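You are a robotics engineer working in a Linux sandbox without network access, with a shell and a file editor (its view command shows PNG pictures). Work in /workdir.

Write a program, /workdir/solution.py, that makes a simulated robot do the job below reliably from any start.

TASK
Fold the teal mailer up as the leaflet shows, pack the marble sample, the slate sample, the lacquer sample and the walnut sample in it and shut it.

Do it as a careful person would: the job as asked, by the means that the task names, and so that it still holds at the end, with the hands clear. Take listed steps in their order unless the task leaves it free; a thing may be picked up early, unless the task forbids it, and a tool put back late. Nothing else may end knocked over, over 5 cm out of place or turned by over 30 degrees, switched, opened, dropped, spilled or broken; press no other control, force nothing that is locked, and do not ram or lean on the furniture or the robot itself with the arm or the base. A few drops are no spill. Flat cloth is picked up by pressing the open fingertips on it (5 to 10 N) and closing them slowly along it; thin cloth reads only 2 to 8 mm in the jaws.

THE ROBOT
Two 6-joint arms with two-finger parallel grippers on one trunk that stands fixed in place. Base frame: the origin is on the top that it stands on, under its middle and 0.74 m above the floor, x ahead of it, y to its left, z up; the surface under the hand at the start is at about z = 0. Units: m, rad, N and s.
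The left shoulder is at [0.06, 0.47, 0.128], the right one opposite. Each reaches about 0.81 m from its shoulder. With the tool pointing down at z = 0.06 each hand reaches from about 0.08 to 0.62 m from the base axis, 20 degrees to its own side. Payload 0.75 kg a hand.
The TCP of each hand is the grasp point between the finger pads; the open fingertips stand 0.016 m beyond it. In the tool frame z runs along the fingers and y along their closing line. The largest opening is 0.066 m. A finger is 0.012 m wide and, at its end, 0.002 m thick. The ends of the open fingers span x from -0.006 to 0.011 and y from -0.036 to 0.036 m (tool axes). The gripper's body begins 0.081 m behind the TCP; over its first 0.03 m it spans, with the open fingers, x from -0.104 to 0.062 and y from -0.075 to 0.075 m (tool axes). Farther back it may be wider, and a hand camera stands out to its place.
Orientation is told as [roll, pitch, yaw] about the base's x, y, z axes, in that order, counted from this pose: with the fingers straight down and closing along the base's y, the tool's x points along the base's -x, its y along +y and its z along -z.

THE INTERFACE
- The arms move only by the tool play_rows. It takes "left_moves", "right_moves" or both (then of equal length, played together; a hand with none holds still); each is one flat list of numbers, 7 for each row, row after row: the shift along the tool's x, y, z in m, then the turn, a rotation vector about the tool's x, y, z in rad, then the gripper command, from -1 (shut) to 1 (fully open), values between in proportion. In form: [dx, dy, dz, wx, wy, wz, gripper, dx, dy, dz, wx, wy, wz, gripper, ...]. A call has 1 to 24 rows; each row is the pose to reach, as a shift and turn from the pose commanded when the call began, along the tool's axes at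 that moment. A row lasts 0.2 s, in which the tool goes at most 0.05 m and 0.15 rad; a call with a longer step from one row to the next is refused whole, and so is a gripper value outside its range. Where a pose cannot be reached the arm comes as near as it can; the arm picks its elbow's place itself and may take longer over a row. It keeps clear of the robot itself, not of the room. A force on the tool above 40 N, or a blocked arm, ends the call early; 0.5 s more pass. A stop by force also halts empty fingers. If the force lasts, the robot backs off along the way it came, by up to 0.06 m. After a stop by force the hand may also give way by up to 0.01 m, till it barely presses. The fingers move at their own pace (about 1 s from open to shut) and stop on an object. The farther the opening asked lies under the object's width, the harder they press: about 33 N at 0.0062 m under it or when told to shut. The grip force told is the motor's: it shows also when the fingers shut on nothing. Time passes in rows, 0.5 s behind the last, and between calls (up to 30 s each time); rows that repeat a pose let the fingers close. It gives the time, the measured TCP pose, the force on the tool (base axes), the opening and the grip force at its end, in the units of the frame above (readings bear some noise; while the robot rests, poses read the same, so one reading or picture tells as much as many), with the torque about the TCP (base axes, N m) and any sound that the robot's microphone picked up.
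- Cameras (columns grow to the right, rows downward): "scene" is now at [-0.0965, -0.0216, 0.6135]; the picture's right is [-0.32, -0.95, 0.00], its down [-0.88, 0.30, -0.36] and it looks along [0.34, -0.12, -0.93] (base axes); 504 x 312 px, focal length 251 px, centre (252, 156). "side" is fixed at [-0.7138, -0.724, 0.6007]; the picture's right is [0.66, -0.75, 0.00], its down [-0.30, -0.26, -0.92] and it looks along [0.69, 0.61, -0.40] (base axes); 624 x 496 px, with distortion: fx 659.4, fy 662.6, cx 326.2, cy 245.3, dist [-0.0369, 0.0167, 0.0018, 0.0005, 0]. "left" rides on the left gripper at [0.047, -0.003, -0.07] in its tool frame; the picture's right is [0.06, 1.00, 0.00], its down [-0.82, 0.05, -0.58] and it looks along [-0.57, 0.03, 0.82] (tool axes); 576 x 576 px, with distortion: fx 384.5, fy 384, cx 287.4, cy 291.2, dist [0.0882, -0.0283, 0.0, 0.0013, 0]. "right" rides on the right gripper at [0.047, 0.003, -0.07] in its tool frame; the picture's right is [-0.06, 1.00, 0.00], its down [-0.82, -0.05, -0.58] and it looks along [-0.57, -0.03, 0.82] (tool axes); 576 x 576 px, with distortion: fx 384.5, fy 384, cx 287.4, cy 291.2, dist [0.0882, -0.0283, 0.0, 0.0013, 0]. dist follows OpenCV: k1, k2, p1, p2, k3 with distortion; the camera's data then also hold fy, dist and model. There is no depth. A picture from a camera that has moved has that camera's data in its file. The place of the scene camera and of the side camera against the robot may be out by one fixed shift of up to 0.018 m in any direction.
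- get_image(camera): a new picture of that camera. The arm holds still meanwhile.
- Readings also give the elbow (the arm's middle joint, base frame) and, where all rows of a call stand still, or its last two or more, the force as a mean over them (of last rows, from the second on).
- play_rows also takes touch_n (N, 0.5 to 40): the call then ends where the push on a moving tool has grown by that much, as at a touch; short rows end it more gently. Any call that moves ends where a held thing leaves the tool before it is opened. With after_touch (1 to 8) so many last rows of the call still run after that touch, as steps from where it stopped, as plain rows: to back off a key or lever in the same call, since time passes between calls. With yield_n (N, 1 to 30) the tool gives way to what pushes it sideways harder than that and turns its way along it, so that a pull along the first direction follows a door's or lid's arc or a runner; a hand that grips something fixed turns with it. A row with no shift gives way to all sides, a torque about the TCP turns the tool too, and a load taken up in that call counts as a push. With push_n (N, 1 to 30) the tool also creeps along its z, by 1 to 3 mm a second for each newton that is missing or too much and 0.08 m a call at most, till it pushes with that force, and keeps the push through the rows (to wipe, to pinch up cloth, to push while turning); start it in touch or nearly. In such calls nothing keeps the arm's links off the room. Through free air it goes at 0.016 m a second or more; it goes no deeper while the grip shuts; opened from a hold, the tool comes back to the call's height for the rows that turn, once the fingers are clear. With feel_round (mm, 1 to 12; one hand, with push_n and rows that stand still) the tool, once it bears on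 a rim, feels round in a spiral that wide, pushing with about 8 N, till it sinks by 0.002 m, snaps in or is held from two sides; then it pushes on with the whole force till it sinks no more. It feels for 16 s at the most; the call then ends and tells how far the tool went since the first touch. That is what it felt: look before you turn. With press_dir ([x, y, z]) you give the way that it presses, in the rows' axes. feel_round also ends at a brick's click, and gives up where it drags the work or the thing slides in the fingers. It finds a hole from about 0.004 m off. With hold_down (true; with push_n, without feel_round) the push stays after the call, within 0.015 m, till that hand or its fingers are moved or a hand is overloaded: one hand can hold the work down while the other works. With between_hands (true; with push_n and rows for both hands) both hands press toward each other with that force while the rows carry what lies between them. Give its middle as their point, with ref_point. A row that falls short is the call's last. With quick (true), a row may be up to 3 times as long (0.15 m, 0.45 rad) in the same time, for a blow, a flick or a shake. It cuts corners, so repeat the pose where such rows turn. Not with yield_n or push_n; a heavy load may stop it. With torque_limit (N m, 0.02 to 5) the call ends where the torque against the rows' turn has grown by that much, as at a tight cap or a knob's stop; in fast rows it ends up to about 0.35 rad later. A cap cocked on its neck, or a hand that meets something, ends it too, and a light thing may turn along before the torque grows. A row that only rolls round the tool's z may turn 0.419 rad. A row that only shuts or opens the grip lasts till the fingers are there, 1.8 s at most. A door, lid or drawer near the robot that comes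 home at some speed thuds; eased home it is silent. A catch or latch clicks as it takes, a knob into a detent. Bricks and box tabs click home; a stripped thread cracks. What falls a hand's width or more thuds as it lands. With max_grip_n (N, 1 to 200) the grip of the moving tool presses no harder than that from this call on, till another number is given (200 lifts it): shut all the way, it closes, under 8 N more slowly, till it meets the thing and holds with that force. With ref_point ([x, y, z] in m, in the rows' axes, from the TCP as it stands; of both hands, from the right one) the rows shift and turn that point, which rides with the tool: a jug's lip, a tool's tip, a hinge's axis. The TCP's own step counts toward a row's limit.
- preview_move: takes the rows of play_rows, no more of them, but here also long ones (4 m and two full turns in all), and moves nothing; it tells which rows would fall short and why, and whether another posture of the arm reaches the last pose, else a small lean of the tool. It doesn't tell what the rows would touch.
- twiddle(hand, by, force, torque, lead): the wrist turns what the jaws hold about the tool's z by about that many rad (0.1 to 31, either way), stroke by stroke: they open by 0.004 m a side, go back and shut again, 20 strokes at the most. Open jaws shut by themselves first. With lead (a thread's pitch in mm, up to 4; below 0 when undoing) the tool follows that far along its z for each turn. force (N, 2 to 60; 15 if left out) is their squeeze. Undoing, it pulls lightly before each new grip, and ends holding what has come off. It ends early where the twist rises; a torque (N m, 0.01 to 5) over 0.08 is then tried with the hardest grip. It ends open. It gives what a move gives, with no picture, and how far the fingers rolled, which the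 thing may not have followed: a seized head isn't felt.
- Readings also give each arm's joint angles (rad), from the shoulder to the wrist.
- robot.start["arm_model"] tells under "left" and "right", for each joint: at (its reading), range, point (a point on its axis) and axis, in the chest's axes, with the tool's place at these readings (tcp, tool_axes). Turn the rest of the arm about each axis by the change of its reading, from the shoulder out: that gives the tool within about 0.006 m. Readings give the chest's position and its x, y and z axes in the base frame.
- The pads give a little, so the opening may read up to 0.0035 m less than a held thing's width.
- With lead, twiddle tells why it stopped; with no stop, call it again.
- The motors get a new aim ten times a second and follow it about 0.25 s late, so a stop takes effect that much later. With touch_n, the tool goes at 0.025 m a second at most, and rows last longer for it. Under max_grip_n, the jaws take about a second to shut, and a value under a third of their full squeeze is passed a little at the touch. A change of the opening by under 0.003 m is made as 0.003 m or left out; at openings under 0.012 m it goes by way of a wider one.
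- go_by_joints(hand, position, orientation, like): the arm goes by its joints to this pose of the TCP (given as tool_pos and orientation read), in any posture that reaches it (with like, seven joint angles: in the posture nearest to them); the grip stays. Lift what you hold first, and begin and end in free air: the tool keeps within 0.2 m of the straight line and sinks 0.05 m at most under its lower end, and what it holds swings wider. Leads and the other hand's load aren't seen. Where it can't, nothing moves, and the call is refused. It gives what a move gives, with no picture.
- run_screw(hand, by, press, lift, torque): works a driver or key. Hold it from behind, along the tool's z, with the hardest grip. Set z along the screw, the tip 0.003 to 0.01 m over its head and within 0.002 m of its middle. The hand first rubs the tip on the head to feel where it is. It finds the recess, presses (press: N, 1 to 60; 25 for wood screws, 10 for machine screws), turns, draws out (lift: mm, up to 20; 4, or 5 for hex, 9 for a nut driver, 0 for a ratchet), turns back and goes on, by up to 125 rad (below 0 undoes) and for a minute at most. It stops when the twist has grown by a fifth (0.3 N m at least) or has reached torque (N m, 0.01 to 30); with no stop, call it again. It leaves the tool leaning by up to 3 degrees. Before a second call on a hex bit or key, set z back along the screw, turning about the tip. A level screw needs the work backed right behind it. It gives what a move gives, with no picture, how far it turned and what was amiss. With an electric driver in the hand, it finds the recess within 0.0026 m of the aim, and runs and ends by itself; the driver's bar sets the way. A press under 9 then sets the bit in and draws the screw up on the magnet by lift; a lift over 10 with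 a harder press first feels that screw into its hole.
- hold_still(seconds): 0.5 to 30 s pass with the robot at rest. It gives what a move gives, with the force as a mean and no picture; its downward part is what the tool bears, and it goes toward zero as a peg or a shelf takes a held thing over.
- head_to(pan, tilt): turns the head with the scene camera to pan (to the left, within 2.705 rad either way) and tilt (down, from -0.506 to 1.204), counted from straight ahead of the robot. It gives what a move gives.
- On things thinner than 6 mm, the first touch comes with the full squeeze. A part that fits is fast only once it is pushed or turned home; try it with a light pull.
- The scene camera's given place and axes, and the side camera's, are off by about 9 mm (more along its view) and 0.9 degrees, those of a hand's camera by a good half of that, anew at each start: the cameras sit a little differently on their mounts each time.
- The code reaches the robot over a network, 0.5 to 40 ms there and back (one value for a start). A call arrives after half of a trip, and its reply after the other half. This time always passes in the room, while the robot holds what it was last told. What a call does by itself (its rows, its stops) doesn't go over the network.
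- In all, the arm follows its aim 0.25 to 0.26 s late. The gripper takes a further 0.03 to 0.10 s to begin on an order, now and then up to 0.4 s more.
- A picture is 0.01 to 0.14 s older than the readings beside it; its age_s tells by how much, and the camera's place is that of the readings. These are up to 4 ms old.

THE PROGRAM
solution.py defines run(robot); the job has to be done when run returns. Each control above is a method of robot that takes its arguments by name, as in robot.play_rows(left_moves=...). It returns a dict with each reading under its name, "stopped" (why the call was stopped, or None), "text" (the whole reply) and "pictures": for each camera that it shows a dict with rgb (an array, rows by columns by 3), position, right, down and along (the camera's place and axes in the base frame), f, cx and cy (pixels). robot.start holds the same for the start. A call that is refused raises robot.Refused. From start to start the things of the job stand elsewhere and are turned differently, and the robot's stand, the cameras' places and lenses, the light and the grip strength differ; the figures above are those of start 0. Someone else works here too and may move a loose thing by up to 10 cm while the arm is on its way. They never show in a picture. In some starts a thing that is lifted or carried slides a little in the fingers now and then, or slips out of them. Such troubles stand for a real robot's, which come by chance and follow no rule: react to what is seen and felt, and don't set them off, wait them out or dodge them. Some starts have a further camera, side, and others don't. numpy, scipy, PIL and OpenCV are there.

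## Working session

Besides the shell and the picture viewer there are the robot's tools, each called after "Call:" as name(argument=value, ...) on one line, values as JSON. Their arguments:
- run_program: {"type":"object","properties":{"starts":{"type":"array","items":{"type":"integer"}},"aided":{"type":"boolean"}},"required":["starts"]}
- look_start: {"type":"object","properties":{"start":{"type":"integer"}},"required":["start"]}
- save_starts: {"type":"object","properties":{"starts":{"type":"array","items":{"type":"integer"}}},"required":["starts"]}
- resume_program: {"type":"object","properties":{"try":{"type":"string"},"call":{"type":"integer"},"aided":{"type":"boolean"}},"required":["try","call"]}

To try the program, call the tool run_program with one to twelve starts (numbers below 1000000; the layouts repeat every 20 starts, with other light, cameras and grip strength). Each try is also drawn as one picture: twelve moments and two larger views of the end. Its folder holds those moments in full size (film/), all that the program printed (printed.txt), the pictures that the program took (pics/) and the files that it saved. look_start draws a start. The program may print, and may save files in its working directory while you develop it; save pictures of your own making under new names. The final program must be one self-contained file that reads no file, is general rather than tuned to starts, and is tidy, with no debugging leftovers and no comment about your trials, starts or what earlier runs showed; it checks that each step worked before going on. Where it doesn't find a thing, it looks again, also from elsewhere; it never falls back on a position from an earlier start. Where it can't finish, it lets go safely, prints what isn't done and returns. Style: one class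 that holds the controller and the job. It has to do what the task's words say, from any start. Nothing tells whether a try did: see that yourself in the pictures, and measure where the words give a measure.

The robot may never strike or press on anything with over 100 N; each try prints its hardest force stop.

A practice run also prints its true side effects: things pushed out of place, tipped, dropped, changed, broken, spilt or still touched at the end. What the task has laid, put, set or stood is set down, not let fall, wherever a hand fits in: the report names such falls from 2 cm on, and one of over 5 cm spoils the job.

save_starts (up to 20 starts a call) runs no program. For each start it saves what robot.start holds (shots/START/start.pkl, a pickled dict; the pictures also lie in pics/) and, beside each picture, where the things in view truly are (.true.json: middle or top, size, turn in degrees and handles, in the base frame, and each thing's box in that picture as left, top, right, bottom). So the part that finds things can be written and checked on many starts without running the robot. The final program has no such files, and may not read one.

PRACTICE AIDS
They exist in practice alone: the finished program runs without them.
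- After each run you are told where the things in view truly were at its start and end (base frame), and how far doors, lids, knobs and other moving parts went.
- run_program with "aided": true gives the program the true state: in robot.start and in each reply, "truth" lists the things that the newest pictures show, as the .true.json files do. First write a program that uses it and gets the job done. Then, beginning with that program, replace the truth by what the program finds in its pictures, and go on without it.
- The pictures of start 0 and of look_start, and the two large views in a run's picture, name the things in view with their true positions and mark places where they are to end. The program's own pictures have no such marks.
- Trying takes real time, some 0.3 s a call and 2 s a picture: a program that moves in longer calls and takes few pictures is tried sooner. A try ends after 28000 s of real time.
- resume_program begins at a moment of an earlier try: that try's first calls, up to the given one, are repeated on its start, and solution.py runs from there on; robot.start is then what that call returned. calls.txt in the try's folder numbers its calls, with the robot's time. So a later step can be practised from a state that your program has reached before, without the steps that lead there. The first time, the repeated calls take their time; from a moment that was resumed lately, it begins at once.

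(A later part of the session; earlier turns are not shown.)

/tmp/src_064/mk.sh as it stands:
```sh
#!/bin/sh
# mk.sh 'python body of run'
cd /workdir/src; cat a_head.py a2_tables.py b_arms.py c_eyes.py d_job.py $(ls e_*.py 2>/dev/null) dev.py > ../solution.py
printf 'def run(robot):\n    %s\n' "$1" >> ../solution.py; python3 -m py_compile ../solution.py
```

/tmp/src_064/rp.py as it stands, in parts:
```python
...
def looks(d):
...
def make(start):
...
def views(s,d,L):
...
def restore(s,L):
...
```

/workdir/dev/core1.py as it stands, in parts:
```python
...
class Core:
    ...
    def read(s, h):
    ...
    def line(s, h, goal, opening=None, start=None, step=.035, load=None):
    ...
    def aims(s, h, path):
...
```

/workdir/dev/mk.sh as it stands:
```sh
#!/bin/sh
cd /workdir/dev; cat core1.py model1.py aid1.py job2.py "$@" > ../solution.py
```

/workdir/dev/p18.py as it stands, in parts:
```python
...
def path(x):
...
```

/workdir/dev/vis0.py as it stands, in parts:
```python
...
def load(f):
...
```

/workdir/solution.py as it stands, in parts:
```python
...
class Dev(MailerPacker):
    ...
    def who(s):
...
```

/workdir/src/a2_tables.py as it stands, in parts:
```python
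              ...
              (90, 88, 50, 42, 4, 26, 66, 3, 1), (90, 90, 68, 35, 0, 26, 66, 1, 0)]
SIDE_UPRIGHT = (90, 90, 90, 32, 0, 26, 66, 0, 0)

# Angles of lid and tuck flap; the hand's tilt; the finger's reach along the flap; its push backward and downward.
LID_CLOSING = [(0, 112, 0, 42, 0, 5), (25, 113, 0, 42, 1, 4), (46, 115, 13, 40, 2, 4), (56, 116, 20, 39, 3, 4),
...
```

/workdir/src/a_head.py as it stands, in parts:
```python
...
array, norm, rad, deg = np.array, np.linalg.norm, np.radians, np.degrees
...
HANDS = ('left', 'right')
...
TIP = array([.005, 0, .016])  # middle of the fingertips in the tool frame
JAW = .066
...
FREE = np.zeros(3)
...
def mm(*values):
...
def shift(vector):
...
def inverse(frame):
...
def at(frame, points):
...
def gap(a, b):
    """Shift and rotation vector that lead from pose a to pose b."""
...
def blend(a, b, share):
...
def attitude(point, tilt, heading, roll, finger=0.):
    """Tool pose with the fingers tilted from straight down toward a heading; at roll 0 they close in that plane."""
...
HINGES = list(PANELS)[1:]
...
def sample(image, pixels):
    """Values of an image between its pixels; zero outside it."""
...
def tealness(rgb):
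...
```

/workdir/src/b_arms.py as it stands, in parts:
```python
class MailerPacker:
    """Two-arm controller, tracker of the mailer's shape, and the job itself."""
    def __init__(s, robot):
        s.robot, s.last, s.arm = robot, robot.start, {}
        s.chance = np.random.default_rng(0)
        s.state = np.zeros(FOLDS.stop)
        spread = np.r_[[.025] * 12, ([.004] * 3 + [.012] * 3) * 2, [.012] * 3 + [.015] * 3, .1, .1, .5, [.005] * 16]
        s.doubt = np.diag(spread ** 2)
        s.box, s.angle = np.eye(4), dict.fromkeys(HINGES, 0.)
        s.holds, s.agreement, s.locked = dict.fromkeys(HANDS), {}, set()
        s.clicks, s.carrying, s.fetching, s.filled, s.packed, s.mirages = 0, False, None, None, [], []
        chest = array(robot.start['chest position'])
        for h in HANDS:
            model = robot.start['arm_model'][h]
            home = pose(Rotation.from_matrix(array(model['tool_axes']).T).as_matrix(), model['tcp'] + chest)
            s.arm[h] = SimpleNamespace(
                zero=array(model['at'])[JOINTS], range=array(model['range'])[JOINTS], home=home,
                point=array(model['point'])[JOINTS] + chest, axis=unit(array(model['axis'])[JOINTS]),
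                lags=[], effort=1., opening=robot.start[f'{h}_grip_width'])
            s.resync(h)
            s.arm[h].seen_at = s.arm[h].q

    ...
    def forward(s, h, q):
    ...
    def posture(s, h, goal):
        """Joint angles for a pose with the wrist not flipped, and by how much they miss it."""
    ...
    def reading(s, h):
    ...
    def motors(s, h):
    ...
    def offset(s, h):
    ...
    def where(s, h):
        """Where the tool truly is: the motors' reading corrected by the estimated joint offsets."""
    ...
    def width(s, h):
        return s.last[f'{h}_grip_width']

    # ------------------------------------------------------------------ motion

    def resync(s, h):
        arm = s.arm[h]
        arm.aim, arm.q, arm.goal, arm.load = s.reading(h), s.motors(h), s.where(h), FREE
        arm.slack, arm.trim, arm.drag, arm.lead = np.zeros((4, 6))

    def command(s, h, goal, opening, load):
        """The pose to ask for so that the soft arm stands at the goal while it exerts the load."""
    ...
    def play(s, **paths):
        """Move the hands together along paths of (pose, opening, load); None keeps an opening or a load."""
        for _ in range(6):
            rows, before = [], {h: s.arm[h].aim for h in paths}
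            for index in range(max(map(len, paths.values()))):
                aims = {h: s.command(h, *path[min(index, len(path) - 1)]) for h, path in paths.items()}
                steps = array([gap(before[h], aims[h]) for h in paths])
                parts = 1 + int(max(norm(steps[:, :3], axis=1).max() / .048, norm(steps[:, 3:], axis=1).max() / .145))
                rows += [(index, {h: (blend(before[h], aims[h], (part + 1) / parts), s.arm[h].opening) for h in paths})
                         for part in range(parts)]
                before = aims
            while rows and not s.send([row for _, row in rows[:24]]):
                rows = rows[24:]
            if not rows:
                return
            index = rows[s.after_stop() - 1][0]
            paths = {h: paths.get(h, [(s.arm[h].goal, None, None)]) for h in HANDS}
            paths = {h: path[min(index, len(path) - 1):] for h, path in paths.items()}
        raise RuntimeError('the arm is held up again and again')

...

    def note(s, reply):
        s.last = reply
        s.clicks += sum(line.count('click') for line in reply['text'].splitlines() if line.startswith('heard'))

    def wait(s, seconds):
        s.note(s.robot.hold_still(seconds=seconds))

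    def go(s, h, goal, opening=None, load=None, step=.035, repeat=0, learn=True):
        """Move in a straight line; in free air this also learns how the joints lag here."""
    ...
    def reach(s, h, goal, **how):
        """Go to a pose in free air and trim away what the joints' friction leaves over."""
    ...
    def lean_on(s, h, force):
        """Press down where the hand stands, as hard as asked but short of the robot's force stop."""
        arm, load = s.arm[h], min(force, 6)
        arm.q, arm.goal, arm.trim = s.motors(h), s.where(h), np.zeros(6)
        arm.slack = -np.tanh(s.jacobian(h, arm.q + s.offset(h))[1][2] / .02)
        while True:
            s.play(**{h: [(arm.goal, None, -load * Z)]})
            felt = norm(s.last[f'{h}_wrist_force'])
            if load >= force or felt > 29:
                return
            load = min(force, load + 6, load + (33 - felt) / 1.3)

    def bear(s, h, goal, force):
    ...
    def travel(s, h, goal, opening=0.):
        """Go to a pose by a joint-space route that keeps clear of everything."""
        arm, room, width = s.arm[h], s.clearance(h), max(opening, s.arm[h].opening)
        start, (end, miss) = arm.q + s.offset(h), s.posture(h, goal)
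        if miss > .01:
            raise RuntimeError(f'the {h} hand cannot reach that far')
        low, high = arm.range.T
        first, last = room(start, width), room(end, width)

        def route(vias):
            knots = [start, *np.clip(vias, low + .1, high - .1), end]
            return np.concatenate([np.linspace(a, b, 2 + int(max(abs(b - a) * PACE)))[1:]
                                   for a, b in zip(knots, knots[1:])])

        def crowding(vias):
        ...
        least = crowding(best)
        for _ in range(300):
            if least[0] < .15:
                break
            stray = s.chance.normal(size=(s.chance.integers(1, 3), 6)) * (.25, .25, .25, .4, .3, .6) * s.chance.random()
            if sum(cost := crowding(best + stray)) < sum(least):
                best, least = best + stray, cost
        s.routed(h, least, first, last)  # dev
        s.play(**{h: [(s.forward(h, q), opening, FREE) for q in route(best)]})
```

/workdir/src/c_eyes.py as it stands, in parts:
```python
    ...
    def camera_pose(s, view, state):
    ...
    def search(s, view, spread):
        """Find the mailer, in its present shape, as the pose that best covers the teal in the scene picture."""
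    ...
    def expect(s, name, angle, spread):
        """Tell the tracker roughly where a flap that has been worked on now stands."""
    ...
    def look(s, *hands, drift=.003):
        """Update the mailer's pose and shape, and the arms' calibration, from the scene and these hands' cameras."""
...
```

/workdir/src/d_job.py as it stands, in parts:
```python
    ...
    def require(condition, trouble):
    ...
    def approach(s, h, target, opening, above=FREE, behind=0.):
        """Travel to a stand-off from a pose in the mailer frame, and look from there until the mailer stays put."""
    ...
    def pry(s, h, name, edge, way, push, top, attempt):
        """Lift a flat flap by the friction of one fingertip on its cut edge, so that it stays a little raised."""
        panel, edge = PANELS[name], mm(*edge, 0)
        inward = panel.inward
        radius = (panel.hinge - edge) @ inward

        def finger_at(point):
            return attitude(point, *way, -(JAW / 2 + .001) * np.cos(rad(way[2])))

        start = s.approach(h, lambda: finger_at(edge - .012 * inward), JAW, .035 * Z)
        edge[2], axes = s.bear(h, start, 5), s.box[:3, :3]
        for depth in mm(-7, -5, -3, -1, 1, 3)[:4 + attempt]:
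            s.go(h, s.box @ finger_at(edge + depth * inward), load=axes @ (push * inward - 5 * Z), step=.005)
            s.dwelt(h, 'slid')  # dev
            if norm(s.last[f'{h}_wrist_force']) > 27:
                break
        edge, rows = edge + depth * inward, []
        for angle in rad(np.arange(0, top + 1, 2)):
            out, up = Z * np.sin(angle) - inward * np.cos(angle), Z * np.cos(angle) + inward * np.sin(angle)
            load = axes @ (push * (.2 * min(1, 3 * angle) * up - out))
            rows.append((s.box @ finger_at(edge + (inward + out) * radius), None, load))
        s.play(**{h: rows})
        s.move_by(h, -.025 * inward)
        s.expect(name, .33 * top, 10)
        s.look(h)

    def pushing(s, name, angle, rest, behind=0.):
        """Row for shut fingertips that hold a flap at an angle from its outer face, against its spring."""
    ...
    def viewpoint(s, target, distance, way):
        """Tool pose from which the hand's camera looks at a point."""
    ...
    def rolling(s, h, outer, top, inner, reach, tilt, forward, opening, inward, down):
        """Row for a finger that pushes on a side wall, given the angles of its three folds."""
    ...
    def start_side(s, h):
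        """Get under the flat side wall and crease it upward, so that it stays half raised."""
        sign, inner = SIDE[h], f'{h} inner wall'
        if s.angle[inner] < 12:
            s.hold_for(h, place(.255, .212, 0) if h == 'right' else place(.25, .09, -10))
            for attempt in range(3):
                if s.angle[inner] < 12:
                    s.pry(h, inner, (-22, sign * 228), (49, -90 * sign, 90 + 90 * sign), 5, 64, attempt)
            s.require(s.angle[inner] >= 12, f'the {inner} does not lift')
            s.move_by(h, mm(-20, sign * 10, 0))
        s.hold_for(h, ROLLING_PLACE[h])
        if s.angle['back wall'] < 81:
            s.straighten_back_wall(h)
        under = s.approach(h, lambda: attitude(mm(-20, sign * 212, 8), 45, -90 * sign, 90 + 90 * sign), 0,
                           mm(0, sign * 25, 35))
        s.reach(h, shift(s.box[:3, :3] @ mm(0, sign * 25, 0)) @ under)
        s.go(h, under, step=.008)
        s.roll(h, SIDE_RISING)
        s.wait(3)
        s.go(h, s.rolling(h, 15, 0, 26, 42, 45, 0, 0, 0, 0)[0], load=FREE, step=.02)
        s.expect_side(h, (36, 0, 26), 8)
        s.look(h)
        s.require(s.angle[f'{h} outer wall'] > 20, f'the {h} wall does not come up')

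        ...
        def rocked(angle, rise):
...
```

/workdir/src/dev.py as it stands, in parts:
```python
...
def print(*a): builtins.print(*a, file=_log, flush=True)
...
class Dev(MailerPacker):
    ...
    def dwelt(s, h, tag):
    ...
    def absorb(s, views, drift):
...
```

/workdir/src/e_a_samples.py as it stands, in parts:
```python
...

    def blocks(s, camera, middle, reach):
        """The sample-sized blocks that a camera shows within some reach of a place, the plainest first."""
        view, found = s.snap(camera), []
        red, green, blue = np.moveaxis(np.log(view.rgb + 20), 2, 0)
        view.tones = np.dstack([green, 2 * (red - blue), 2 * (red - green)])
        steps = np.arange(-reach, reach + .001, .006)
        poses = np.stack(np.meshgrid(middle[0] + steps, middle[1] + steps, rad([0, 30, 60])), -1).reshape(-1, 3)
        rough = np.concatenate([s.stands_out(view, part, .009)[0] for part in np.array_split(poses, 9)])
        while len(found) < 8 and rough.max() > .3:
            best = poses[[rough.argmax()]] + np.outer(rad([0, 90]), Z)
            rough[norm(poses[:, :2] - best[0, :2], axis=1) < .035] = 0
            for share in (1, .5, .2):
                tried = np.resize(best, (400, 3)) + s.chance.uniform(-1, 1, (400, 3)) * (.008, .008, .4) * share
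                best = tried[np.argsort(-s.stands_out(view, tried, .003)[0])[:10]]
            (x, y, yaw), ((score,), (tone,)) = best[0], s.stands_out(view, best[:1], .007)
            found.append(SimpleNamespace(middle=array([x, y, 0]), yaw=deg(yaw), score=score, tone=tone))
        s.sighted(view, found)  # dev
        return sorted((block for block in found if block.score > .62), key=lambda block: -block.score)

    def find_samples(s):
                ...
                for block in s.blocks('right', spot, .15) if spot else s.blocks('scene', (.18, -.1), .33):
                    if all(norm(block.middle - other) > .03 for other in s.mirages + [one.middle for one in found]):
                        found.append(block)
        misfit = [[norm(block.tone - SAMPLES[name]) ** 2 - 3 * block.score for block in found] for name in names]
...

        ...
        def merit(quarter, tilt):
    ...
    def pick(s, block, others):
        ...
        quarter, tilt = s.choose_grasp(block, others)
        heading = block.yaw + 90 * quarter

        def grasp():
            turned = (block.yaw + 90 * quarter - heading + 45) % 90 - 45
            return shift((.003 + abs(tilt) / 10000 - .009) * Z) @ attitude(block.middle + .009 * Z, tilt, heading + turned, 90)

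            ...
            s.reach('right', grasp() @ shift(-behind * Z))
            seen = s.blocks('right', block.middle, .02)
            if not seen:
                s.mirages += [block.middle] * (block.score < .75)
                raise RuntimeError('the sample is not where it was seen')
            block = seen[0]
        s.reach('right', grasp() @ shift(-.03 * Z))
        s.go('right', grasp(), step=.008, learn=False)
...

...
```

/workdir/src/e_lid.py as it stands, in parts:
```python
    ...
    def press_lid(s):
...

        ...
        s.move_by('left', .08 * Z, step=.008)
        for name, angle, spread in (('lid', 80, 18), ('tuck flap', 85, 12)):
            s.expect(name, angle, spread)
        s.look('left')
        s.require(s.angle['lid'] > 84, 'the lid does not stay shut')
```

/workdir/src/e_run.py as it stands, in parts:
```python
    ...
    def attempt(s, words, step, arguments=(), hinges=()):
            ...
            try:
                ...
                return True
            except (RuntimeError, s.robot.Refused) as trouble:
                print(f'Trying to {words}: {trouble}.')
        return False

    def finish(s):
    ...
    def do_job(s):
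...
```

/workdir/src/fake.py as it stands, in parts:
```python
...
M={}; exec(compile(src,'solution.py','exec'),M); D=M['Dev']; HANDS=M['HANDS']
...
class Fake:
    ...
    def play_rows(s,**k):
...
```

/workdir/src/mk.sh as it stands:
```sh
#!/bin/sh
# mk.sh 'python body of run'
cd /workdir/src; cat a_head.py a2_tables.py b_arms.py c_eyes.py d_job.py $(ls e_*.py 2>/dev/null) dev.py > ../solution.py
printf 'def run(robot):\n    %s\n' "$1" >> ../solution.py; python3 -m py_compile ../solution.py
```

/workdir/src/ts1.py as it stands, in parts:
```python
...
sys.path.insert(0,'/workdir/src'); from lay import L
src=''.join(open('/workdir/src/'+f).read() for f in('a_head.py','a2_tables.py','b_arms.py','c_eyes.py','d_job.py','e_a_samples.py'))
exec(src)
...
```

```bash
cd /workdir; python3 - <<'E'
import re,glob
rows={}
for d in sorted(glob.glob('/workdir/runs/067_start*')):
    cur=None
    for l in open(d+'/log.txt'):
        m=re.search(r'tip \[(.*?)\] err \[(.*?)\] F (\d+)',l)
        if 'bear<pry' in l: cur=[]; z=re.search(r'z (\S+)',l)[1]
        if m and cur is not None: cur.append(([float(x) for x in m[1].split()],[float(x) for x in m[2].split()],int(m[3])))
        if re.match(r'L \d+ pry<',l):
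            k='fw' if 'front_wall' in l else 'rb' if 'ear' in l else 'ri' if cur[0][0][1]<0 else 'li'; ax=0 if k=='fw' else 1; sg=-1 if k=='li' else 1
            res=re.findall(r' (?:rbe|fwa|.iwa|.wat) (-?\d+)\(',l)
            rows.setdefault(k,[]).append('%s z%s '%(d[-1],z)+' '.join('%.1f/%.0f(F%d z%.1f)'%(sg*e[ax]+(-7+2*i),-7+2*i,F,e[2]) for i,(t,e,F) in enumerate(cur[1:]))+' -> '+','.join(res)); cur=None
for k,v in rows.items(): print(k); print('\n'.join(v))
E
```

```text
rb
0 z1.1 -6.9/-7(F19 z0.1) -5.2/-5(F21 z0.1) -4.8/-3(F27 z0.2) -> 20
1 z1.4 -8.9/-7(F18 z0.4) -6.3/-5(F12 z0.4) -4.3/-3(F11 z0.4) -3.7/-1(F18 z0.3) -> 22
2 z1.1 -8.0/-7(F20 z0.3) -6.2/-5(F17 z0.5) -5.8/-3(F24 z0.5) -5.3/-1(F27 z0.4) -> 23
3 z0.4 -8.5/-7(F15 z0.3) -5.7/-5(F16 z0.1) -4.7/-3(F18 z0.1) -4.3/-1(F26 z0.1) -> 22
4 z0.0 -7.6/-7(F8 z0.4) -5.4/-5(F12 z0.4) -3.7/-3(F16 z0.3) -3.3/-1(F21 z0.3) -> 22
5 z0.9 -7.8/-7(F8 z0.4) -5.0/-5(F12 z0.2) -4.2/-3(F17 z0.2) -3.7/-1(F21 z0.2) -> 20
6 z0.5 -7.4/-7(F17 z0.1) -4.7/-5(F16 z0.1) -2.5/-3(F18 z0.1) -2.1/-1(F25 z0.3) -> 21
7 z0.7 -8.4/-7(F19 z0.3) -5.9/-5(F15 z0.4) -4.7/-3(F16 z0.6) -3.7/-1(F21 z0.3) -> 22
fw
0 z0.2 -8.6/-7(F22 z0.9) -4.3/-5(F15 z0.8) -3.4/-3(F15 z0.9) -3.2/-1(F17 z0.9) -> 14
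1 z-0.6 -7.6/-7(F22 z1.0) -6.2/-5(F18 z0.9) -3.5/-3(F16 z1.0) -2.7/-1(F15 z0.8) -> 
1 z-0.6 -9.6/-7(F16 z1.0) -7.4/-5(F17 z1.1) -4.1/-3(F18 z1.2) -2.5/-1(F14 z1.2) -2.3/1(F16 z1.1) -> 14
2 z1.3 -7.8/-7(F16 z0.9) -4.8/-5(F18 z0.7) -3.4/-3(F15 z0.8) -3.0/-1(F16 z0.7) -> 14
3 z1.2 -7.4/-7(F16 z0.8) -3.4/-5(F12 z0.7) -3.2/-3(F13 z0.7) -3.0/-1(F14 z0.5) -> 15
4 z-0.3 -12.0/-7(F18 z1.2) -8.9/-5(F16 z1.5) -4.8/-3(F19 z1.4) -3.1/-1(F15 z1.4) -> 14
5 z-0.2 -10.2/-7(F19 z0.7) -6.3/-5(F15 z0.9) -3.7/-3(F15 z0.8) -3.4/-1(F15 z0.8) -> 15
6 z0.2 -11.7/-7(F21 z0.9) -10.7/-5(F19 z0.7) -6.3/-3(F7 z0.9) -3.2/-1(F16 z0.7) -> 15
7 z0.8 -12.2/-7(F23 z0.6) -11.8/-5(F23 z0.5) -5.8/-3(F7 z0.6) -4.4/-1(F15 z0.5) -> 15
ri
0 z0.9 -7.1/-7(F16 z0.1) -5.5/-5(F20 z0.3) -5.2/-3(F25 z0.3) -4.4/-1(F31 z0.2) -> 25
1 z1.5 -4.3/-7(F8 z0.1) -4.0/-5(F15 z0.1) -3.5/-3(F22 z0.2) -2.7/-1(F25 z-0.3) -> 21
2 z0.6 -9.1/-7(F16 z0.5) -6.6/-5(F12 z0.3) -6.0/-3(F22 z0.3) -5.7/-1(F29 z0.3) -> 23
3 z0.6 -8.4/-7(F7 z0.4) -6.1/-5(F10 z0.2) -3.7/-3(F11 z0.3) -1.1/-1(F8 z0.3) -> 19
4 z-0.1 -7.4/-7(F15 z0.7) -5.1/-5(F12 z0.7) -4.6/-3(F18 z0.8) -4.3/-1(F26 z0.7) -> 24
5 z0.8 -7.3/-7(F7 z0.2) -5.5/-5(F12 z0.2) -5.2/-3(F18 z0.2) -4.9/-1(F27 z0.3) -> 26
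6 z-0.3 -8.2/-7(F22 z0.3) -6.0/-5(F14 z0.3) -3.7/-3(F14 z0.4) -3.3/-1(F24 z0.4) -> 24
7 z0.8 -8.8/-7(F18 z0.5) -6.5/-5(F13 z0.1) -4.7/-3(F14 z0.3) -3.8/-1(F20 z0.3) -> 24
li
0 z0.3 -13.2/-7(F27 z0.5) -> 18
1 z-0.2 -9.8/-7(F19 z0.8) -6.9/-5(F18 z0.9) -5.4/-3(F20 z0.9) -5.0/-1(F22 z0.9) -> 24
2 z-0.3 -12.0/-7(F29 z0.6) -> 18
3 z-0.9 -11.9/-7(F23 z0.8) -10.3/-5(F24 z0.7) -8.1/-3(F19 z0.9) -6.1/-1(F18 z0.6) -> 21
4 z0.2 -14.4/-7(F28 z0.7) -> 11,5
5 z0.3 -10.8/-7(F20 z0.8) -8.8/-5(F20 z0.6) -7.7/-3(F21 z0.6) -5.8/-1(F21 z0.4) -> 23
6 z0.1 -13.6/-7(F27 z0.9) -13.2/-5(F29 z0.8) -> 16,3
7 z-0.6 -14.5/-7(F34 z0.7) -> 4,9
```

```bash
cd /workdir/src; cat > /tmp/mv.py <<'E'
import sys; sys.path.insert(0,'/workdir/src')
from rp import *
import os
for run in sys.argv[1:]:
  for d in sorted(glob.glob('/workdir/runs/%s_start*'%run)):
    L=[l for l in looks(d) if l['truth'][1] is not None]; out=[]
    for a,b in zip(L,L[1:]):
        g=gap(a['truth'][1],b['truth'][1])
        if norm(g[:2])>.009 and not re.search('slide|carry|raise_back',b['who']): out.append('%d %s %s'%(b['n'],b['who'],(g[[0,1,5]]*(1000,1000,57)).round()))
    P=sorted(glob.glob(d+'/state_*.pkl'),key=os.path.getmtime); S=[pickle.load(open(p,'rb')) for p in P]; S.sort(key=lambda x:x['n']); seen={}
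    for x in S:
        for n,t in x['T'].items():
            if 'sample' in n:
                c=array(t['centre'][:2]); 
                if n in seen and norm(c-seen[n])>.003 and c[1]<-.02: out.append('%s@%d %s'%(n[:8],x['n'],((c-seen[n])*1000).round()))
                seen[n]=c
    print(d[-12:],*out,sep=' | ')
E
python3 /tmp/mv.py 067 065
```

```text
s/067_start0
s/067_start1
s/067_start2 | marble s@383 [3. 9.] | lacquer @577 [2. 3.] | walnut s@577 [3. 3.] | sample b@577 [3. 3.]
s/067_start3 | slate sa@362 [ 4. 21.]
s/067_start4 | marble s@359 [1. 3.]
s/067_start5 | slate sa@365 [ 2. 22.]
s/067_start6
s/067_start7 | slate sa@551 [-2.  4.] | lacquer @551 [-2.  5.] | walnut s@551 [0. 4.] | sample b@585 [-1.  5.]
s/065_start0
/065_start12
s/065_start4 | marble s@388 [2. 5.]
s/065_start6
```

```bash
cd /workdir/src; cat > /tmp/edge.py <<'E'
import sys; sys.path.insert(0,'/workdir/src')
import rp; from rp import *
old=rp.teal_edges
def new(rgb):
    pixels,outward=old(rgb)
    inside=sample(rgb,pixels-2.5*outward); outside=sample(rgb,pixels+1.5*outward)
    pale=outside[:,2]*inside[:,1]>.95*outside[:,1]*inside[:,2]
    again=np.any([tealness(sample(rgb,pixels+d*outward))>.28 for d in (5,9,14)],0)
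    keep=~(pale&again); return pixels[keep],outward[keep]
mode=sys.argv[1]
for st in map(int,sys.argv[2].split(',')):
    d='/workdir/runs/067_start%d'%st; s=make(st); L=list(looks(d))
    if mode=='lid': L=L[[i for i,l in enumerate(L) if 'press_lid' in l['who']][0]:][:3]
    else: L=L[st%4::4]
    res={}
    for name,f in (('old',old),('new',new)):
        rp.teal_edges=f; r=[]
        for l in L:
            restore(s,l); s.chance=np.random.default_rng(0); s.absorb(views(s,d,l),l['prior']['drift'])
            r.append((s.angle['lid'],min(s.agreement.values()),np.sqrt(np.mean([(s.angle[n]-a)**2 for n,a in l['truth'][0].items()])),gap(l['truth'][1],s.box)[[0,1]]*1000))
        res[name]=r
    if mode=='lid': print(st,[[(round(x[0]),round(x[1]*100)) for x in r] for r in res.values()])
    else: print(st,[(round(np.mean([x[1] for x in r]),3),round(np.min([x[1] for x in r]),3),round(np.mean([x[2] for x in r]),2)) for r in res.values()],'max shift',max(norm(a[3]-b[3]) for a,b in zip(*res.values())).round(1))
E
export OMP_NUM_THREADS=1; python3 /tmp/edge.py lid 1,2,3,4,5,6,7; (python3 /tmp/edge.py all 0,1,2,3 & python3 /tmp/edge.py all 4,5,6,7; wait) | sed 's/np.float64//g'
```

```text
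1 [[(82, 66), (78, 74), (90, 85)], [(82, 65), (78, 74), (90, 78)]]
2 [[(82, 73)], [(82, 71)]]
3 [[(77, 66), (78, 79), (88, 85)], [(81, 61), (78, 72), (88, 85)]]
4 [[(82, 70), (80, 77), (88, 82)], [(82, 69), (80, 77), (88, 78)]]
5 [[(81, 69), (80, 72), (81, 76)], [(81, 69), (80, 72), (81, 76)]]
6 [[(82, 64)], [(82, 62)]]
7 [[(87, 69), (79, 77), (81, 73)], [(88, 67), (79, 77), (81, 72)]]
0 [((0.806), (0.627), (1.09)), ((0.785), (0.626), (1.06))] max shift 0.2
1 [((0.772), (0.65), (1.27)), ((0.749), (0.606), (1.22))] max shift 0.2
2 [((0.783), (0.647), (0.98)), ((0.758), (0.634), (0.94))] max shift 0.1
3 [((0.779), (0.656), (1.45)), ((0.755), (0.61), (1.35))] max shift 1.2
4 [((0.777), (0.598), (1.38)), ((0.752), (0.594), (1.34))] max shift 0.2
5 [((0.767), (0.669), (1.24)), ((0.752), (0.649), (1.18))] max shift 0.5
6 [((0.738), (0.519), (1.1)), ((0.713), (0.497), (1.05))] max shift 0.9
7 [((0.743), (0.543), (1.85)), ((0.718), (0.543), (1.76))] max shift 0.5
```

```bash
cd /workdir/src; cp -r /workdir/src /workdir/dev/src_067; python3 - <<'E'
def sub(f,a,b):
    t=open(f).read(); assert t.count(a)==1,(f,a,t.count(a)); open(f,'w').write(t.replace(a,b))
f='b_arms.py'
sub(f,"lags=[], effort=1., opening=robot.start[f'{h}_grip_width'])","aim=s.reading(h), opening=s.width(h), effort=1., lags=[])")
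sub(f,"arm.aim, arm.q, arm.goal, arm.load = s.reading(h), s.motors(h), s.where(h), FREE","arm.q, arm.goal, arm.load = s.motors(h), s.where(h), FREE")
t=open(f).read(); i=t.index("            while rows and not s.send("); j=t.index("    def wait(s, seconds)")
t=t[:i]+'''            while rows:
                batch = [row for _, row in rows[:24]]
                done = s.send(batch)
                rows = rows[len(batch) if done is None else done:]
                if done is not None:
                    break
            if not rows:
                return
            paths = {h: paths.get(h, [(s.arm[h].goal, None, None)]) for h in HANDS}
            paths = {h: path[min(rows[0][0], len(path) - 1):] for h, path in paths.items()}
        raise RuntimeError('the arm is held up again and again')

    def send(s, rows):
        """Play rows of aims and openings in one call; if it ends early, tells how many rows are done with."""
        moves = {f'{h}_moves': [] for h in rows[0]}
        for row in rows:
            for h, (aim, opening) in row.items():
                step = gap(np.eye(4), inverse(s.arm[h].aim) @ aim)
                moves[f'{h}_moves'] += np.r_[step, np.clip(2 * opening / JAW - 1, -1, 1)].tolist()
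        s.note(s.robot.play_rows(**moves), {h: aim for h, (aim, _) in rows[-1].items()})
        if s.last['stopped']:
            return s.after_stop() - 1
        short = re.search(r'(left|right) hand out of reach.*?row (\\d+).*?short by ([\\d.]+) m', s.last['text'])
        if not short:
            return None
        for h in rows[0]:
            s.by_joints(h, s.motors(h) + s.offset(h))
        s.require(float(short[3]) <= .008, f'the {short[1]} hand cannot get there')
        return int(short[2])

    def by_joints(s, h, q):
        """Go to these joint angles by a joint move, after which the commanded pose is known for sure."""
        arm = s.arm[h]
        arm.q = q - s.offset(h)
        aim = s.command(h, s.forward(h, q), None, None)
        orientation = Rotation.from_matrix(aim[:3, :3] * (-1, 1, -1)).as_euler('xyz')
        s.note(s.robot.go_by_joints(hand=h, position=aim[:3, 3].tolist(), orientation=orientation.tolist(),
                                    like=np.insert(arm.q + arm.lead, 2, 0).tolist()), {h: aim})
        s.require(not s.last['stopped'], s.last['stopped'])

    def after_stop(s):
        """Get ready to go on after a harmless stop, more gently if it was for force; tells the row it came in."""
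        found = re.search(r'row (\\d+) \\((left|right) hand\\): (the force|the held thing)', s.last['text'])
        s.require(found, s.last['stopped'])
        arm = s.arm[found[2]]
        if found[3] == 'the force':
            s.require(arm.load.any() and arm.effort > .3, f'the {found[2]} hand has run into something')
            arm.effort *= .6
        elif s.carrying:
            s.carrying = False
            raise RuntimeError('the sample has slipped out of the fingers')
        return int(found[1])

    def note(s, reply, aims=None):
        """Take in a reply; a stop makes the measured poses the commanded ones."""
        s.last = reply
        s.clicks += sum(line.count('click') for line in reply['text'].splitlines() if line.startswith('heard'))
        for h, arm in s.arm.items():
            if reply['stopped']:
                arm.aim, arm.q = s.reading(h), s.motors(h)
            elif aims and h in aims:
                arm.aim = aims[h]

'''+t[j:]
open(f,'w').write(t)
sub(f,"""        start, (end, miss) = arm.q + s.offset(h), s.posture(h, goal)
        if miss > .01:
            raise RuntimeError(f'the {h} hand cannot reach that far')
""","""        start = (arm.q if abs(arm.q - s.motors(h)).max() < .2 else s.motors(h)) + s.offset(h)
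        end, miss = s.posture(h, goal)
        s.require(miss < .01, f'the {h} hand cannot reach that far')
""")
sub(f,"""        s.play(**{h: [(s.forward(h, q), opening, FREE) for q in route(best)]})
""","""        # With the wrist nearly straight a pose leaves the joints open, so up to there they are named.
        path, arm.load = route(best), FREE
        straight = np.nonzero(np.r_[start[4], path[:-1, 4]] < .2)[0]
        if straight.size:
            for q in path[straight[-1] % 3:straight[-1] + 1:3]:
                s.by_joints(h, q)
            path = path[straight[-1]:]
        s.play(**{h: [(s.forward(h, q), opening, FREE) for q in path]})
""")
f='d_job.py'
sub(f,"""            s.go(h, s.box @ finger_at(edge + depth * inward), load=axes @ (push * inward - 5 * Z), step=.005)
            s.dwelt(h, 'slid')  # dev
            if norm(s.last[f'{h}_wrist_force']) > 27:
                break
""","""            down = 0 if s.felt(h) > 22 else 3
            s.go(h, s.box @ finger_at(edge + depth * inward), load=axes @ (push * inward - down * Z), step=.005)
            s.dwelt(h, 'slid')  # dev
            if s.felt(h) > 27 and depth > -.004:
                break
""")
sub('b_arms.py',"""            felt = norm(s.last[f'{h}_wrist_force'])
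            if load >= force or felt > 29:
                return
            load = min(force, load + 6, load + (33 - felt) / 1.3)
""","""            if load >= force or s.felt(h) > 29:
                return
            load = min(force, load + 6, load + (33 - s.felt(h)) / 1.3)
""")
sub('b_arms.py',"""        return s.last[f'{h}_grip_width']
""","""        return s.last[f'{h}_grip_width']

    def felt(s, h):
        return norm(s.last[f'{h}_wrist_force'])
""")
sub(f,"attitude(mm(-20, sign * 212, 8), 45, -90 * sign, 90 + 90 * sign)","attitude(mm(-20, sign * 212, 8), 40, -90 * sign, 90 + 90 * sign)")
f='e_a_samples.py'
sub(f,"def blocks(s, camera, middle, reach):","def blocks(s, camera, middle, reach, least=.62):")
sub(f,"if block.score > .62)","if block.score > least)")
sub(f,"""                    if all(norm(block.middle - other) > .03 for other in s.mirages + [one.middle for one in found]):
""","""                    known = [one.middle for one in found] + (s.mirages if block.score < .75 else [])
                    if all(norm(block.middle - other) > .03 for other in known):
""")
sub(f,"""            seen = s.blocks('right', block.middle, .02)
            if not seen:
                s.mirages += [block.middle] * (block.score < .75)
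                raise RuntimeError('the sample is not where it was seen')
            block = seen[0]
""","""            seen = s.blocks('right', block.middle, .02, .4)
            s.require(seen, 'the sample is not where it was seen')
            block = seen[0]
""")
sub(f,"""        heading = block.yaw + 90 * quarter
""","""        heading = block.yaw + 90 * quarter
        if block.score < .75:
            s.mirages.append(block.middle)
""")
f='e_lid.py'
sub(f,"""        for name, angle, spread in (('lid', 80, 18), ('tuck flap', 85, 12)):
            s.expect(name, angle, spread)
        s.look('left')
""","""        for name, angle, spread in (('lid', 75, 18), ('tuck flap', 85, 12)):
            s.expect(name, angle, spread)
        # Seen from low at the side, a lid that has sprung up shows against the table.
        s.travel('left', s.viewpoint(at(s.box, mm(0, 0, 65)), .3, (35, -90, -90)), JAW)
        s.look('left')
""")
f='e_run.py'
sub(f,"except (RuntimeError, s.robot.Refused) as trouble:","except Exception as trouble:")
sub(f,"""                print(f'Trying to {words}: {trouble}.')
""","""                print(f'Trying to {words}: {trouble}.')
                s.troubled(trouble)  # dev
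""")
f='dev.py'
sub(f,"""    def note(s, reply):
        s.n += 1; MailerPacker.note(s, reply)""","""    def troubled(s, e):
        if type(e) is not RuntimeError: print('CRASH', traceback.format_exc())
    def note(s, reply, aims=None):
        s.n += 1; MailerPacker.note(s, reply, aims)
        if 'out of reach' in reply['text']: print('  RAW', reply['text'][reply['text'].index('out of reach'):][:400].replace('\\n', ' / '))""")
E
cat fake.py
```

```text
"""dry run: ideal arm, looks believe the expectations. usage: fake.py layout"""
import pickle,numpy as np,sys,os,json,glob
sys.path[:0]=['/workdir/src','/workdir/dev']
from scipy.spatial.transform import Rotation
import plan
from lay import L
n=int(sys.argv[1]) if len(sys.argv)>1 else 0
os.makedirs('/tmp/fk%d'%n,exist_ok=True); src=open('/workdir/solution.py').read(); os.chdir('/tmp/fk%d'%n)
M={}; exec(compile(src,'solution.py','exec'),M); D=M['Dev']; HANDS=M['HANDS']
real_absorb=M['MailerPacker'].absorb; count=[0]
def absorb(s,views,drift):
    count[0]+=1
    if count[0]<4 and not RES: st=s.state.copy(),s.doubt.copy(); real_absorb(s,views,drift); s.state,s.doubt=st
    if count[0]==1 and not RES: m=L[n]['teal mailer']; s.expect_box(M['place'](*m['centre'][:2],m['yaw']+90),.001)
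    s.box,s.angle=s.shape(s.state); s.agreement={v.camera:1 for v in views}
    for h in HANDS: s.arm[h].goal=s.forward(h,s.arm[h].q+s.offset(h))
D.absorb=absorb; D.dwelt=lambda *a:0; D.bear=M['MailerPacker'].bear
snap=D.snap
D.snap=lambda s,c: snap(s,c) if count[0]<4 else M['SimpleNamespace'](camera=c)
RES=[]
def blocks(s,camera,middle,reach):
    out=[M['SimpleNamespace'](middle=np.r_[L[n][k+' sample']['centre'][:2],0],yaw=L[n][k+' sample']['yaw'],score=.9,tone=np.array(M['SAMPLES'][k])) for k in M['SAMPLES'] if k not in s.packed]
    return [b for b in out if abs(b.middle[:2]-middle[:2]).max()<reach]
def contents(s):
    s.park('right'); f=np.zeros(len(M['FLOOR_SPOTS']),bool); k=len(s.packed)+(s.fetching is not None and s.fetching not in s.packed)
    for u,v in [(33,35),(33,-35),(-20,35),(-20,-35)][:k]: f|=(abs(M['FLOOR_SPOTS']-M['mm'](u,v,19))<.022).all(1)
    return f
D.blocks=blocks; D.contents=contents; D.counted=lambda *a:0
class Fake:
    class Refused(Exception): pass
    def __init__(s):
        s.start=pickle.load(open('/workdir/shots/%d/start.pkl'%n,'rb')); s.st=dict(s.start); s.st['text']=''; s.j=None
    def bind(s,j):
        s.j=j; s.T={h:j.arm[h].aim for h in HANDS}; s.q={h:j.arm[h].q for h in HANDS}; s.w={h:j.arm[h].opening for h in HANDS}; s.st.update(j.last); s.st['text']=''
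    def head_to(s,**k): return dict(s.st)
    def get_image(s,camera): return {'pictures':s.start['pictures']}
    def hold_still(s,seconds): assert .5<=seconds<=30; s.st['time_s']+=seconds; return dict(s.st)
    def play_rows(s,**k):
        j=s.j; T0=dict(s.T); R={h:np.reshape(k[h+'_moves'],(-1,7)) for h in s.T if h+'_moves' in k}; worst={}; who=j.who()
        for i in range(len(next(iter(R.values())))):
            for h in R:
                r=R[h][i]; T=T0[h]@M['pose'](M['spin'](r[3:6]),r[:3]); d=M['gap'](s.T[h],T); assert np.linalg.norm(d[:3])<.05 and np.linalg.norm(d[3:])<.15
                s.T[h]=T; s.q[h],e=j.solve(h,T,s.q[h]); s.w[h]=(r[6]+1)*.033
                if e>.003: worst[h[0]+':fakeik']=-e*1000
            if i%2==0 and os.environ.get('CLEAR'):
                H={h:(j.forward(h,s.q[h]+j.offset(h)-j.arm[h].lead),s.w[h]) for h in s.T}
                for d,w in plan.check(j.box,j.angle,H,seeds=s.q)[0]:
                    if (w[0] in ''.join(h[0] for h in R) or 'hand' in w) and not(w[2:4] in('f+','f-') and d>-5): worst[w]=min(worst.get(w,99),d)
        bad=sorted((d,w) for w,d in worst.items() if d<2)
        if bad: M['print']('CLEAR',who,plan.fmt(bad,3))
        for h in R:
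            q=s.q[h]-j.arm[h].lead*(1 if j.arm[h].load.any() else .9); T=j.forward(h,q)
            s.st[h+'_tool_pos']=list(T[:3,3]); s.st[h+'_orientation']=Rotation.from_matrix(T[:3,:3]@np.diag([-1.,1,-1])).as_euler('xyz')
            s.st[h+'_joint angles']=np.insert(q,2,0); s.st[h+"_wrist_force"]=[0,0,0]; s.st[h+"_grip_width"]=max(s.w[h],.049 if j.carrying or 'pick' in who else .0018)
        s.st['time_s']+=.5+.2*len(R[h]); j.clicks+=2*('pinch_side' in who)
        return dict(s.st)
F=Fake(); init=D.__init__
def init2(s,robot,resume=None):
    init(s,robot,resume); F.bind(s)
    if resume: RES.append(1)
D.__init__=init2
M['run'](F); last=None
for l in open('log.txt'):
    if l!=last and not l.startswith('MARK'): print(l.rstrip()[:170])
    last=l
print('time %.0f'%F.st['time_s'])
```

```bash
cd /workdir/src; python3 - <<'E'
import tokenize,io,re
for f in ('b_arms.py','c_eyes.py','d_job.py','e_a_samples.py','e_lid.py','e_run.py'):
    t=open(f).read()
    t=re.sub(r"(?<![\w'%.])s(?=\.[a-z_]|, [a-z*]|\):)","self",t)
    open(f,'w').write(t)
t=open('fake.py').read()
t=t.replace("def blocks(s,camera,middle,reach):","def blocks(s,camera,middle,reach,least=0):")
t=t.replace("    def play_rows(s,**k):","""    def go_by_joints(s,hand,position,orientation,like):
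        j=s.j; h=hand; s.q[h]=np.delete(like,2); s.T[h]=M['pose'](Rotation.from_euler('xyz',orientation).as_matrix()@np.diag([-1.,1,-1]),position); assert abs(M['gap'](s.T[h],j.forward(h,s.q[h]))).max()<1e-6
        M['print']('JOINTS',j.who(),np.round(s.q[h],2)); return s.play_rows(**{h+'_moves':[0]*6+[s.w[h]/.033-1]})
    def play_rows(s,**k):""").replace("s.st['text']=''; s.j=None","s.st['text']=''; s.st['stopped']=None; s.j=None").replace("s.st.update(j.last); s.st['text']=''","s.st.update(j.last); s.st['text']=''; s.st['stopped']=None")
open('fake.py','w').write(t)
E
cat > final.sh <<'E'
#!/bin/sh
# builds the final program in /workdir/solution.py
cd /workdir/src; cat a_head.py a2_tables.py b_arms.py c_eyes.py d_job.py e_a_samples.py e_lid.py e_run.py | grep -v '# dev$' > ../solution.py
printf '\n\ndef run(robot):\n    MailerPacker(robot).do_job()\n' >> ../solution.py; python3 -m py_compile ../solution.py
E
chmod +x final.sh; ./final.sh; grep -nE "\bs\b" ../solution.py | grep -v "'s" | head; awk 'length>120' ../solution.py | wc -l; for f in a_head.py a2_tables.py b_arms.py c_eyes.py d_job.py e_a_samples.py e_lid.py e_run.py; do awk -v f=$f 'length>120{print f":"NR":"$0}' $f; done
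```

```text
13
a2_tables.py:42:SAMPLES = {'marble': (.25, -.52, -.19), 'slate': (-.2, -.6, -.22), 'lacquer': (-.6, -.45, -.12), 'walnut': (-.5, .18, .22)}
b_arms.py:117:                rows += [(index, {h: (blend(before[h], aims[h], (part + 1) / parts), self.arm[h].opening) for h in paths})
b_arms.py:314:            stray = self.chance.normal(size=(self.chance.integers(1, 3), 6)) * (.25, .25, .25, .4, .3, .6) * self.chance.random()
c_eyes.py:173:        growth[FOLDS] = [(drift * (12 if abs(self.angle[name]) > 4 else 3)) ** 2 * (name not in self.locked) for name in HINGES]
d_job.py:125:        self.play(**{h: [self.pushing(name, angle, rest) for angle in np.linspace(start, top, 2 + int((top - start) / 6))]})
d_job.py:421:            self.play(**{h: [(rocked(angle, angle / 5), 0, Z * angle / 5) for angle in (0, 0, 2, 5, 8, 11, 14, 16, 16)]})
d_job.py:447:                self.reach(h, self.approach(h, lambda: inverse(self.box) @ self.rolling(h, *SIDE_UPRIGHT)[0], .04, behind=.06))
d_job.py:457:        for name, angle in (('outer wall', 90), ('wall top', 82), ('inner wall', 98), ('back ear', 90), ('front ear', 90)):
e_a_samples.py:6:        camera, middle, way = self.camera_pose(view, self.state), poses[:, :1] + 1j * poses[:, 1:2], np.exp(1j * poses[:, 2:])
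e_a_samples.py:71:        return max(((quarter, tilt) for quarter in range(4) for tilt in (0, 12, -12, 22, 32)), key=lambda one: merit(*one))
e_a_samples.py:82:            return shift((.003 + abs(tilt) / 10000 - .009) * Z) @ attitude(block.middle + .009 * Z, tilt, heading + turned, 90)
e_run.py:10:            self.go('right', shift((.012 - at(self.where('right'), TIP)[2]) * Z) @ self.where('right'), step=.01, learn=False)
e_run.py:66:        print('Not done: ' + '; '.join(step[0] for step in waiting) + '.' if waiting else 'The mailer is packed and shut.')
```

```bash
cd /workdir/src; cat > sub.py <<'E'
def sub(f,a,b):
    f='/workdir/src/'+f; t=open(f).read(); assert t.count(a)==1,(f,a,t.count(a)); open(f,'w').write(t.replace(a,b))
E
python3 - <<'E'
from sub import sub
sub('a2_tables.py',"'lacquer': (-.6, -.45, -.12), 'walnut'","'lacquer': (-.6, -.45, -.12),\n           'walnut'")
sub('b_arms.py',"""                rows += [(index, {h: (blend(before[h], aims[h], (part + 1) / parts), self.arm[h].opening) for h in paths})
                         for part in range(parts)]
""","""                rows += [(index, {h: (blend(before[h], aims[h], share), self.arm[h].opening) for h in paths})
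                         for share in np.arange(1, parts + 1) / parts]
""")
sub('b_arms.py',"""            stray = self.chance.normal(size=(self.chance.integers(1, 3), 6)) * (.25, .25, .25, .4, .3, .6) * self.chance.random()
""","""            spread = array([.25, .25, .25, .4, .3, .6]) * self.chance.random()
            stray = self.chance.normal(0, spread, (self.chance.integers(1, 3), 6))
""")
sub('c_eyes.py',"* (name not in self.locked) for name in HINGES]","* (name not in self.locked)\n                         for name in HINGES]")
sub('d_job.py',"""        self.play(**{h: [self.pushing(name, angle, rest) for angle in np.linspace(start, top, 2 + int((top - start) / 6))]})
""","""        count = 2 + int((top - start) / 6)
        self.play(**{h: [self.pushing(name, angle, rest) for angle in np.linspace(start, top, count)]})
""")
sub('d_job.py',"(rocked(angle, angle / 5), 0, Z * angle / 5) for angle in (0, 0, 2, 5, 8, 11, 14, 16, 16)]","(rocked(angle, angle / 5), 0, Z * angle / 5)\n                             for angle in (0, 0, 2, 5, 8, 11, 14, 16, 16)]")
sub('d_job.py',"""                self.reach(h, self.approach(h, lambda: inverse(self.box) @ self.rolling(h, *SIDE_UPRIGHT)[0], .04, behind=.06))
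""","""                astride = inverse(self.box) @ self.rolling(h, *SIDE_UPRIGHT)[0]
                self.reach(h, self.approach(h, lambda: astride, .04, behind=.06))
""")
sub('d_job.py',"""        for name, angle in (('outer wall', 90), ('wall top', 82), ('inner wall', 98), ('back ear', 90), ('front ear', 90)):
""","""        for name, angle in SIDE_LATCHED.items():
""")
sub('a2_tables.py',"SIDE_UPRIGHT = (90, 90, 90, 32, 0, 26, 66, 0, 0)\n","SIDE_UPRIGHT = (90, 90, 90, 32, 0, 26, 66, 0, 0)\nSIDE_LATCHED = {'outer wall': 90, 'wall top': 82, 'inner wall': 98, 'back ear': 90, 'front ear': 90}\n")
sub('e_a_samples.py',"""        camera, middle, way = self.camera_pose(view, self.state), poses[:, :1] + 1j * poses[:, 1:2], np.exp(1j * poses[:, 2:])
""","""        camera = self.camera_pose(view, self.state)
        middle, way = poses[:, :1] + 1j * poses[:, 1:2], np.exp(1j * poses[:, 2:])
""")
sub('e_a_samples.py',"""        return max(((quarter, tilt) for quarter in range(4) for tilt in (0, 12, -12, 22, 32)), key=lambda one: merit(*one))
""","""        return max(product(range(4), (0, 12, -12, 22, 32)), key=lambda one: merit(*one))
""")
sub('a_head.py',"import re\n","import re\nfrom itertools import product\n")
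sub('e_a_samples.py',"""            return shift((.003 + abs(tilt) / 10000 - .009) * Z) @ attitude(block.middle + .009 * Z, tilt, heading + turned, 90)
""","""            return attitude(block.middle + (.003 + abs(tilt) / 10000) * Z, tilt, heading + turned, 90)
""")
sub('e_run.py',"""            self.go('right', shift((.012 - at(self.where('right'), TIP)[2]) * Z) @ self.where('right'), step=.01, learn=False)
""","""            here = self.where('right')
            self.go('right', shift((.012 - at(here, TIP)[2]) * Z) @ here, step=.01, learn=False)
""")
sub('e_run.py',"""        print('Not done: ' + '; '.join(step[0] for step in waiting) + '.' if waiting else 'The mailer is packed and shut.')
""","""        undone = '; '.join(step[0] for step in waiting)
        print(f'Not done: {undone}.' if undone else 'The mailer is packed and shut.')
""")
E
./mk.sh "Dev(robot).go_on()"; OMP_NUM_THREADS=1 CLEAR=1 python3 fake.py 3 | grep -v "^L\|^B" | tail -42
```

```text
CLEAR roll<roll_side l:rail/left inner wall=-8 l:f+/left inner wall=-6
CLEAR roll<roll_side l:rail/left inner wall=-12 l:f+/left inner wall=-6
CLEAR roll<fold_side l:d405/left lid wing=1
CLEAR roll<fold_side l:rail/hand=-0
CLEAR roll<fold_side l:f-/left inner wall=-5
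CLEAR pinch_side<fold_side l:f-/left wall top=-8 l:f-/left inner wall=-8 l:f-/left front ear=-6
CLEAR pinch_side<fold_side l:f-/left wall top=-8 l:f-/left inner wall=-7
CLEAR draw_back<pinch_side l:rail/hand=-5 r:d405/hand=-2
CLEAR reach<carry r:f-/right outer wall=-8 r:f-/right inner wall=-8 r:f-/right wall top=-8
CLEAR overbend<sweep l:rail/left lid wing=-3
CLEAR overbend<sweep l:rail/left lid wing=-7
CLEAR overbend<sweep l:rail/left lid wing=-9 l:f-/left lid wing=-9
CLEAR overbend<sweep r:rail/right lid wing=-3
CLEAR overbend<sweep r:rail/right lid wing=-7
CLEAR overbend<sweep r:rail/right lid wing=-9 r:f+/right lid wing=-8
CLEAR shut_lid l:f-/tuck flap=-7
CLEAR shut_lid l:f+/tuck flap=-8 l:cube/tuck flap=-5
CLEAR shut_lid l:f+/tuck flap=-12 l:rail/tuck flap=-9
CLEAR shut_lid l:rail/tuck flap=-12
CLEAR shut_lid l:rail/tuck flap=-2
CLEAR move_by<press_lid l:rail/tuck flap=-9
Trying to shut the lid: the lid does not stay shut.
CLEAR shut_lid l:f-/tuck flap=-6
CLEAR shut_lid l:f-/tuck flap=-7
CLEAR press_lid<shut_lid l:f+/lid=-8 l:f-/tuck flap=-7
CLEAR lean_on<press_lid l:f+/lid=-9 l:f-/tuck flap=-6 l:cube/lid=0
CLEAR move_by<press_lid l:f+/lid=-7
Trying to shut the lid: the lid does not stay shut.
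CLEAR shut_lid l:f-/tuck flap=-6
CLEAR shut_lid l:f-/tuck flap=-7
CLEAR press_lid<shut_lid l:f+/lid=-8 l:f-/tuck flap=-7
CLEAR lean_on<press_lid l:f+/lid=-9 l:f-/tuck flap=-6 l:cube/lid=0
CLEAR move_by<press_lid l:f+/lid=-7
Trying to shut the lid: the lid does not stay shut.
CLEAR shut_lid l:f-/tuck flap=-6
CLEAR shut_lid l:f-/tuck flap=-7
CLEAR press_lid<shut_lid l:f+/lid=-8 l:f-/tuck flap=-7
CLEAR lean_on<press_lid l:f+/lid=-9 l:f-/tuck flap=-6 l:cube/lid=0
CLEAR move_by<press_lid l:f+/lid=-7
Trying to shut the lid: the lid does not stay shut.
Not done: shut the lid.
time 1092
```

```bash
cd /workdir; src/mk.sh "Dev(robot,('067_start1','raise_the_back_wall')).go_on('front wall','front wall')"; grep -c JOINTS /tmp/fk3/log.txt; grep JOINTS /tmp/fk3/log.txt | head
```

```text
3
JOINTS by_joints<approach [ 1.2  0.3  2.   1.2 -0.1 -0.8]
JOINTS by_joints<approach [ 1.2  0.3  1.9  1.1  0.1 -0.3]
JOINTS by_joints<approach [1.2 0.4 1.8 0.9 0.2 0.1]
```

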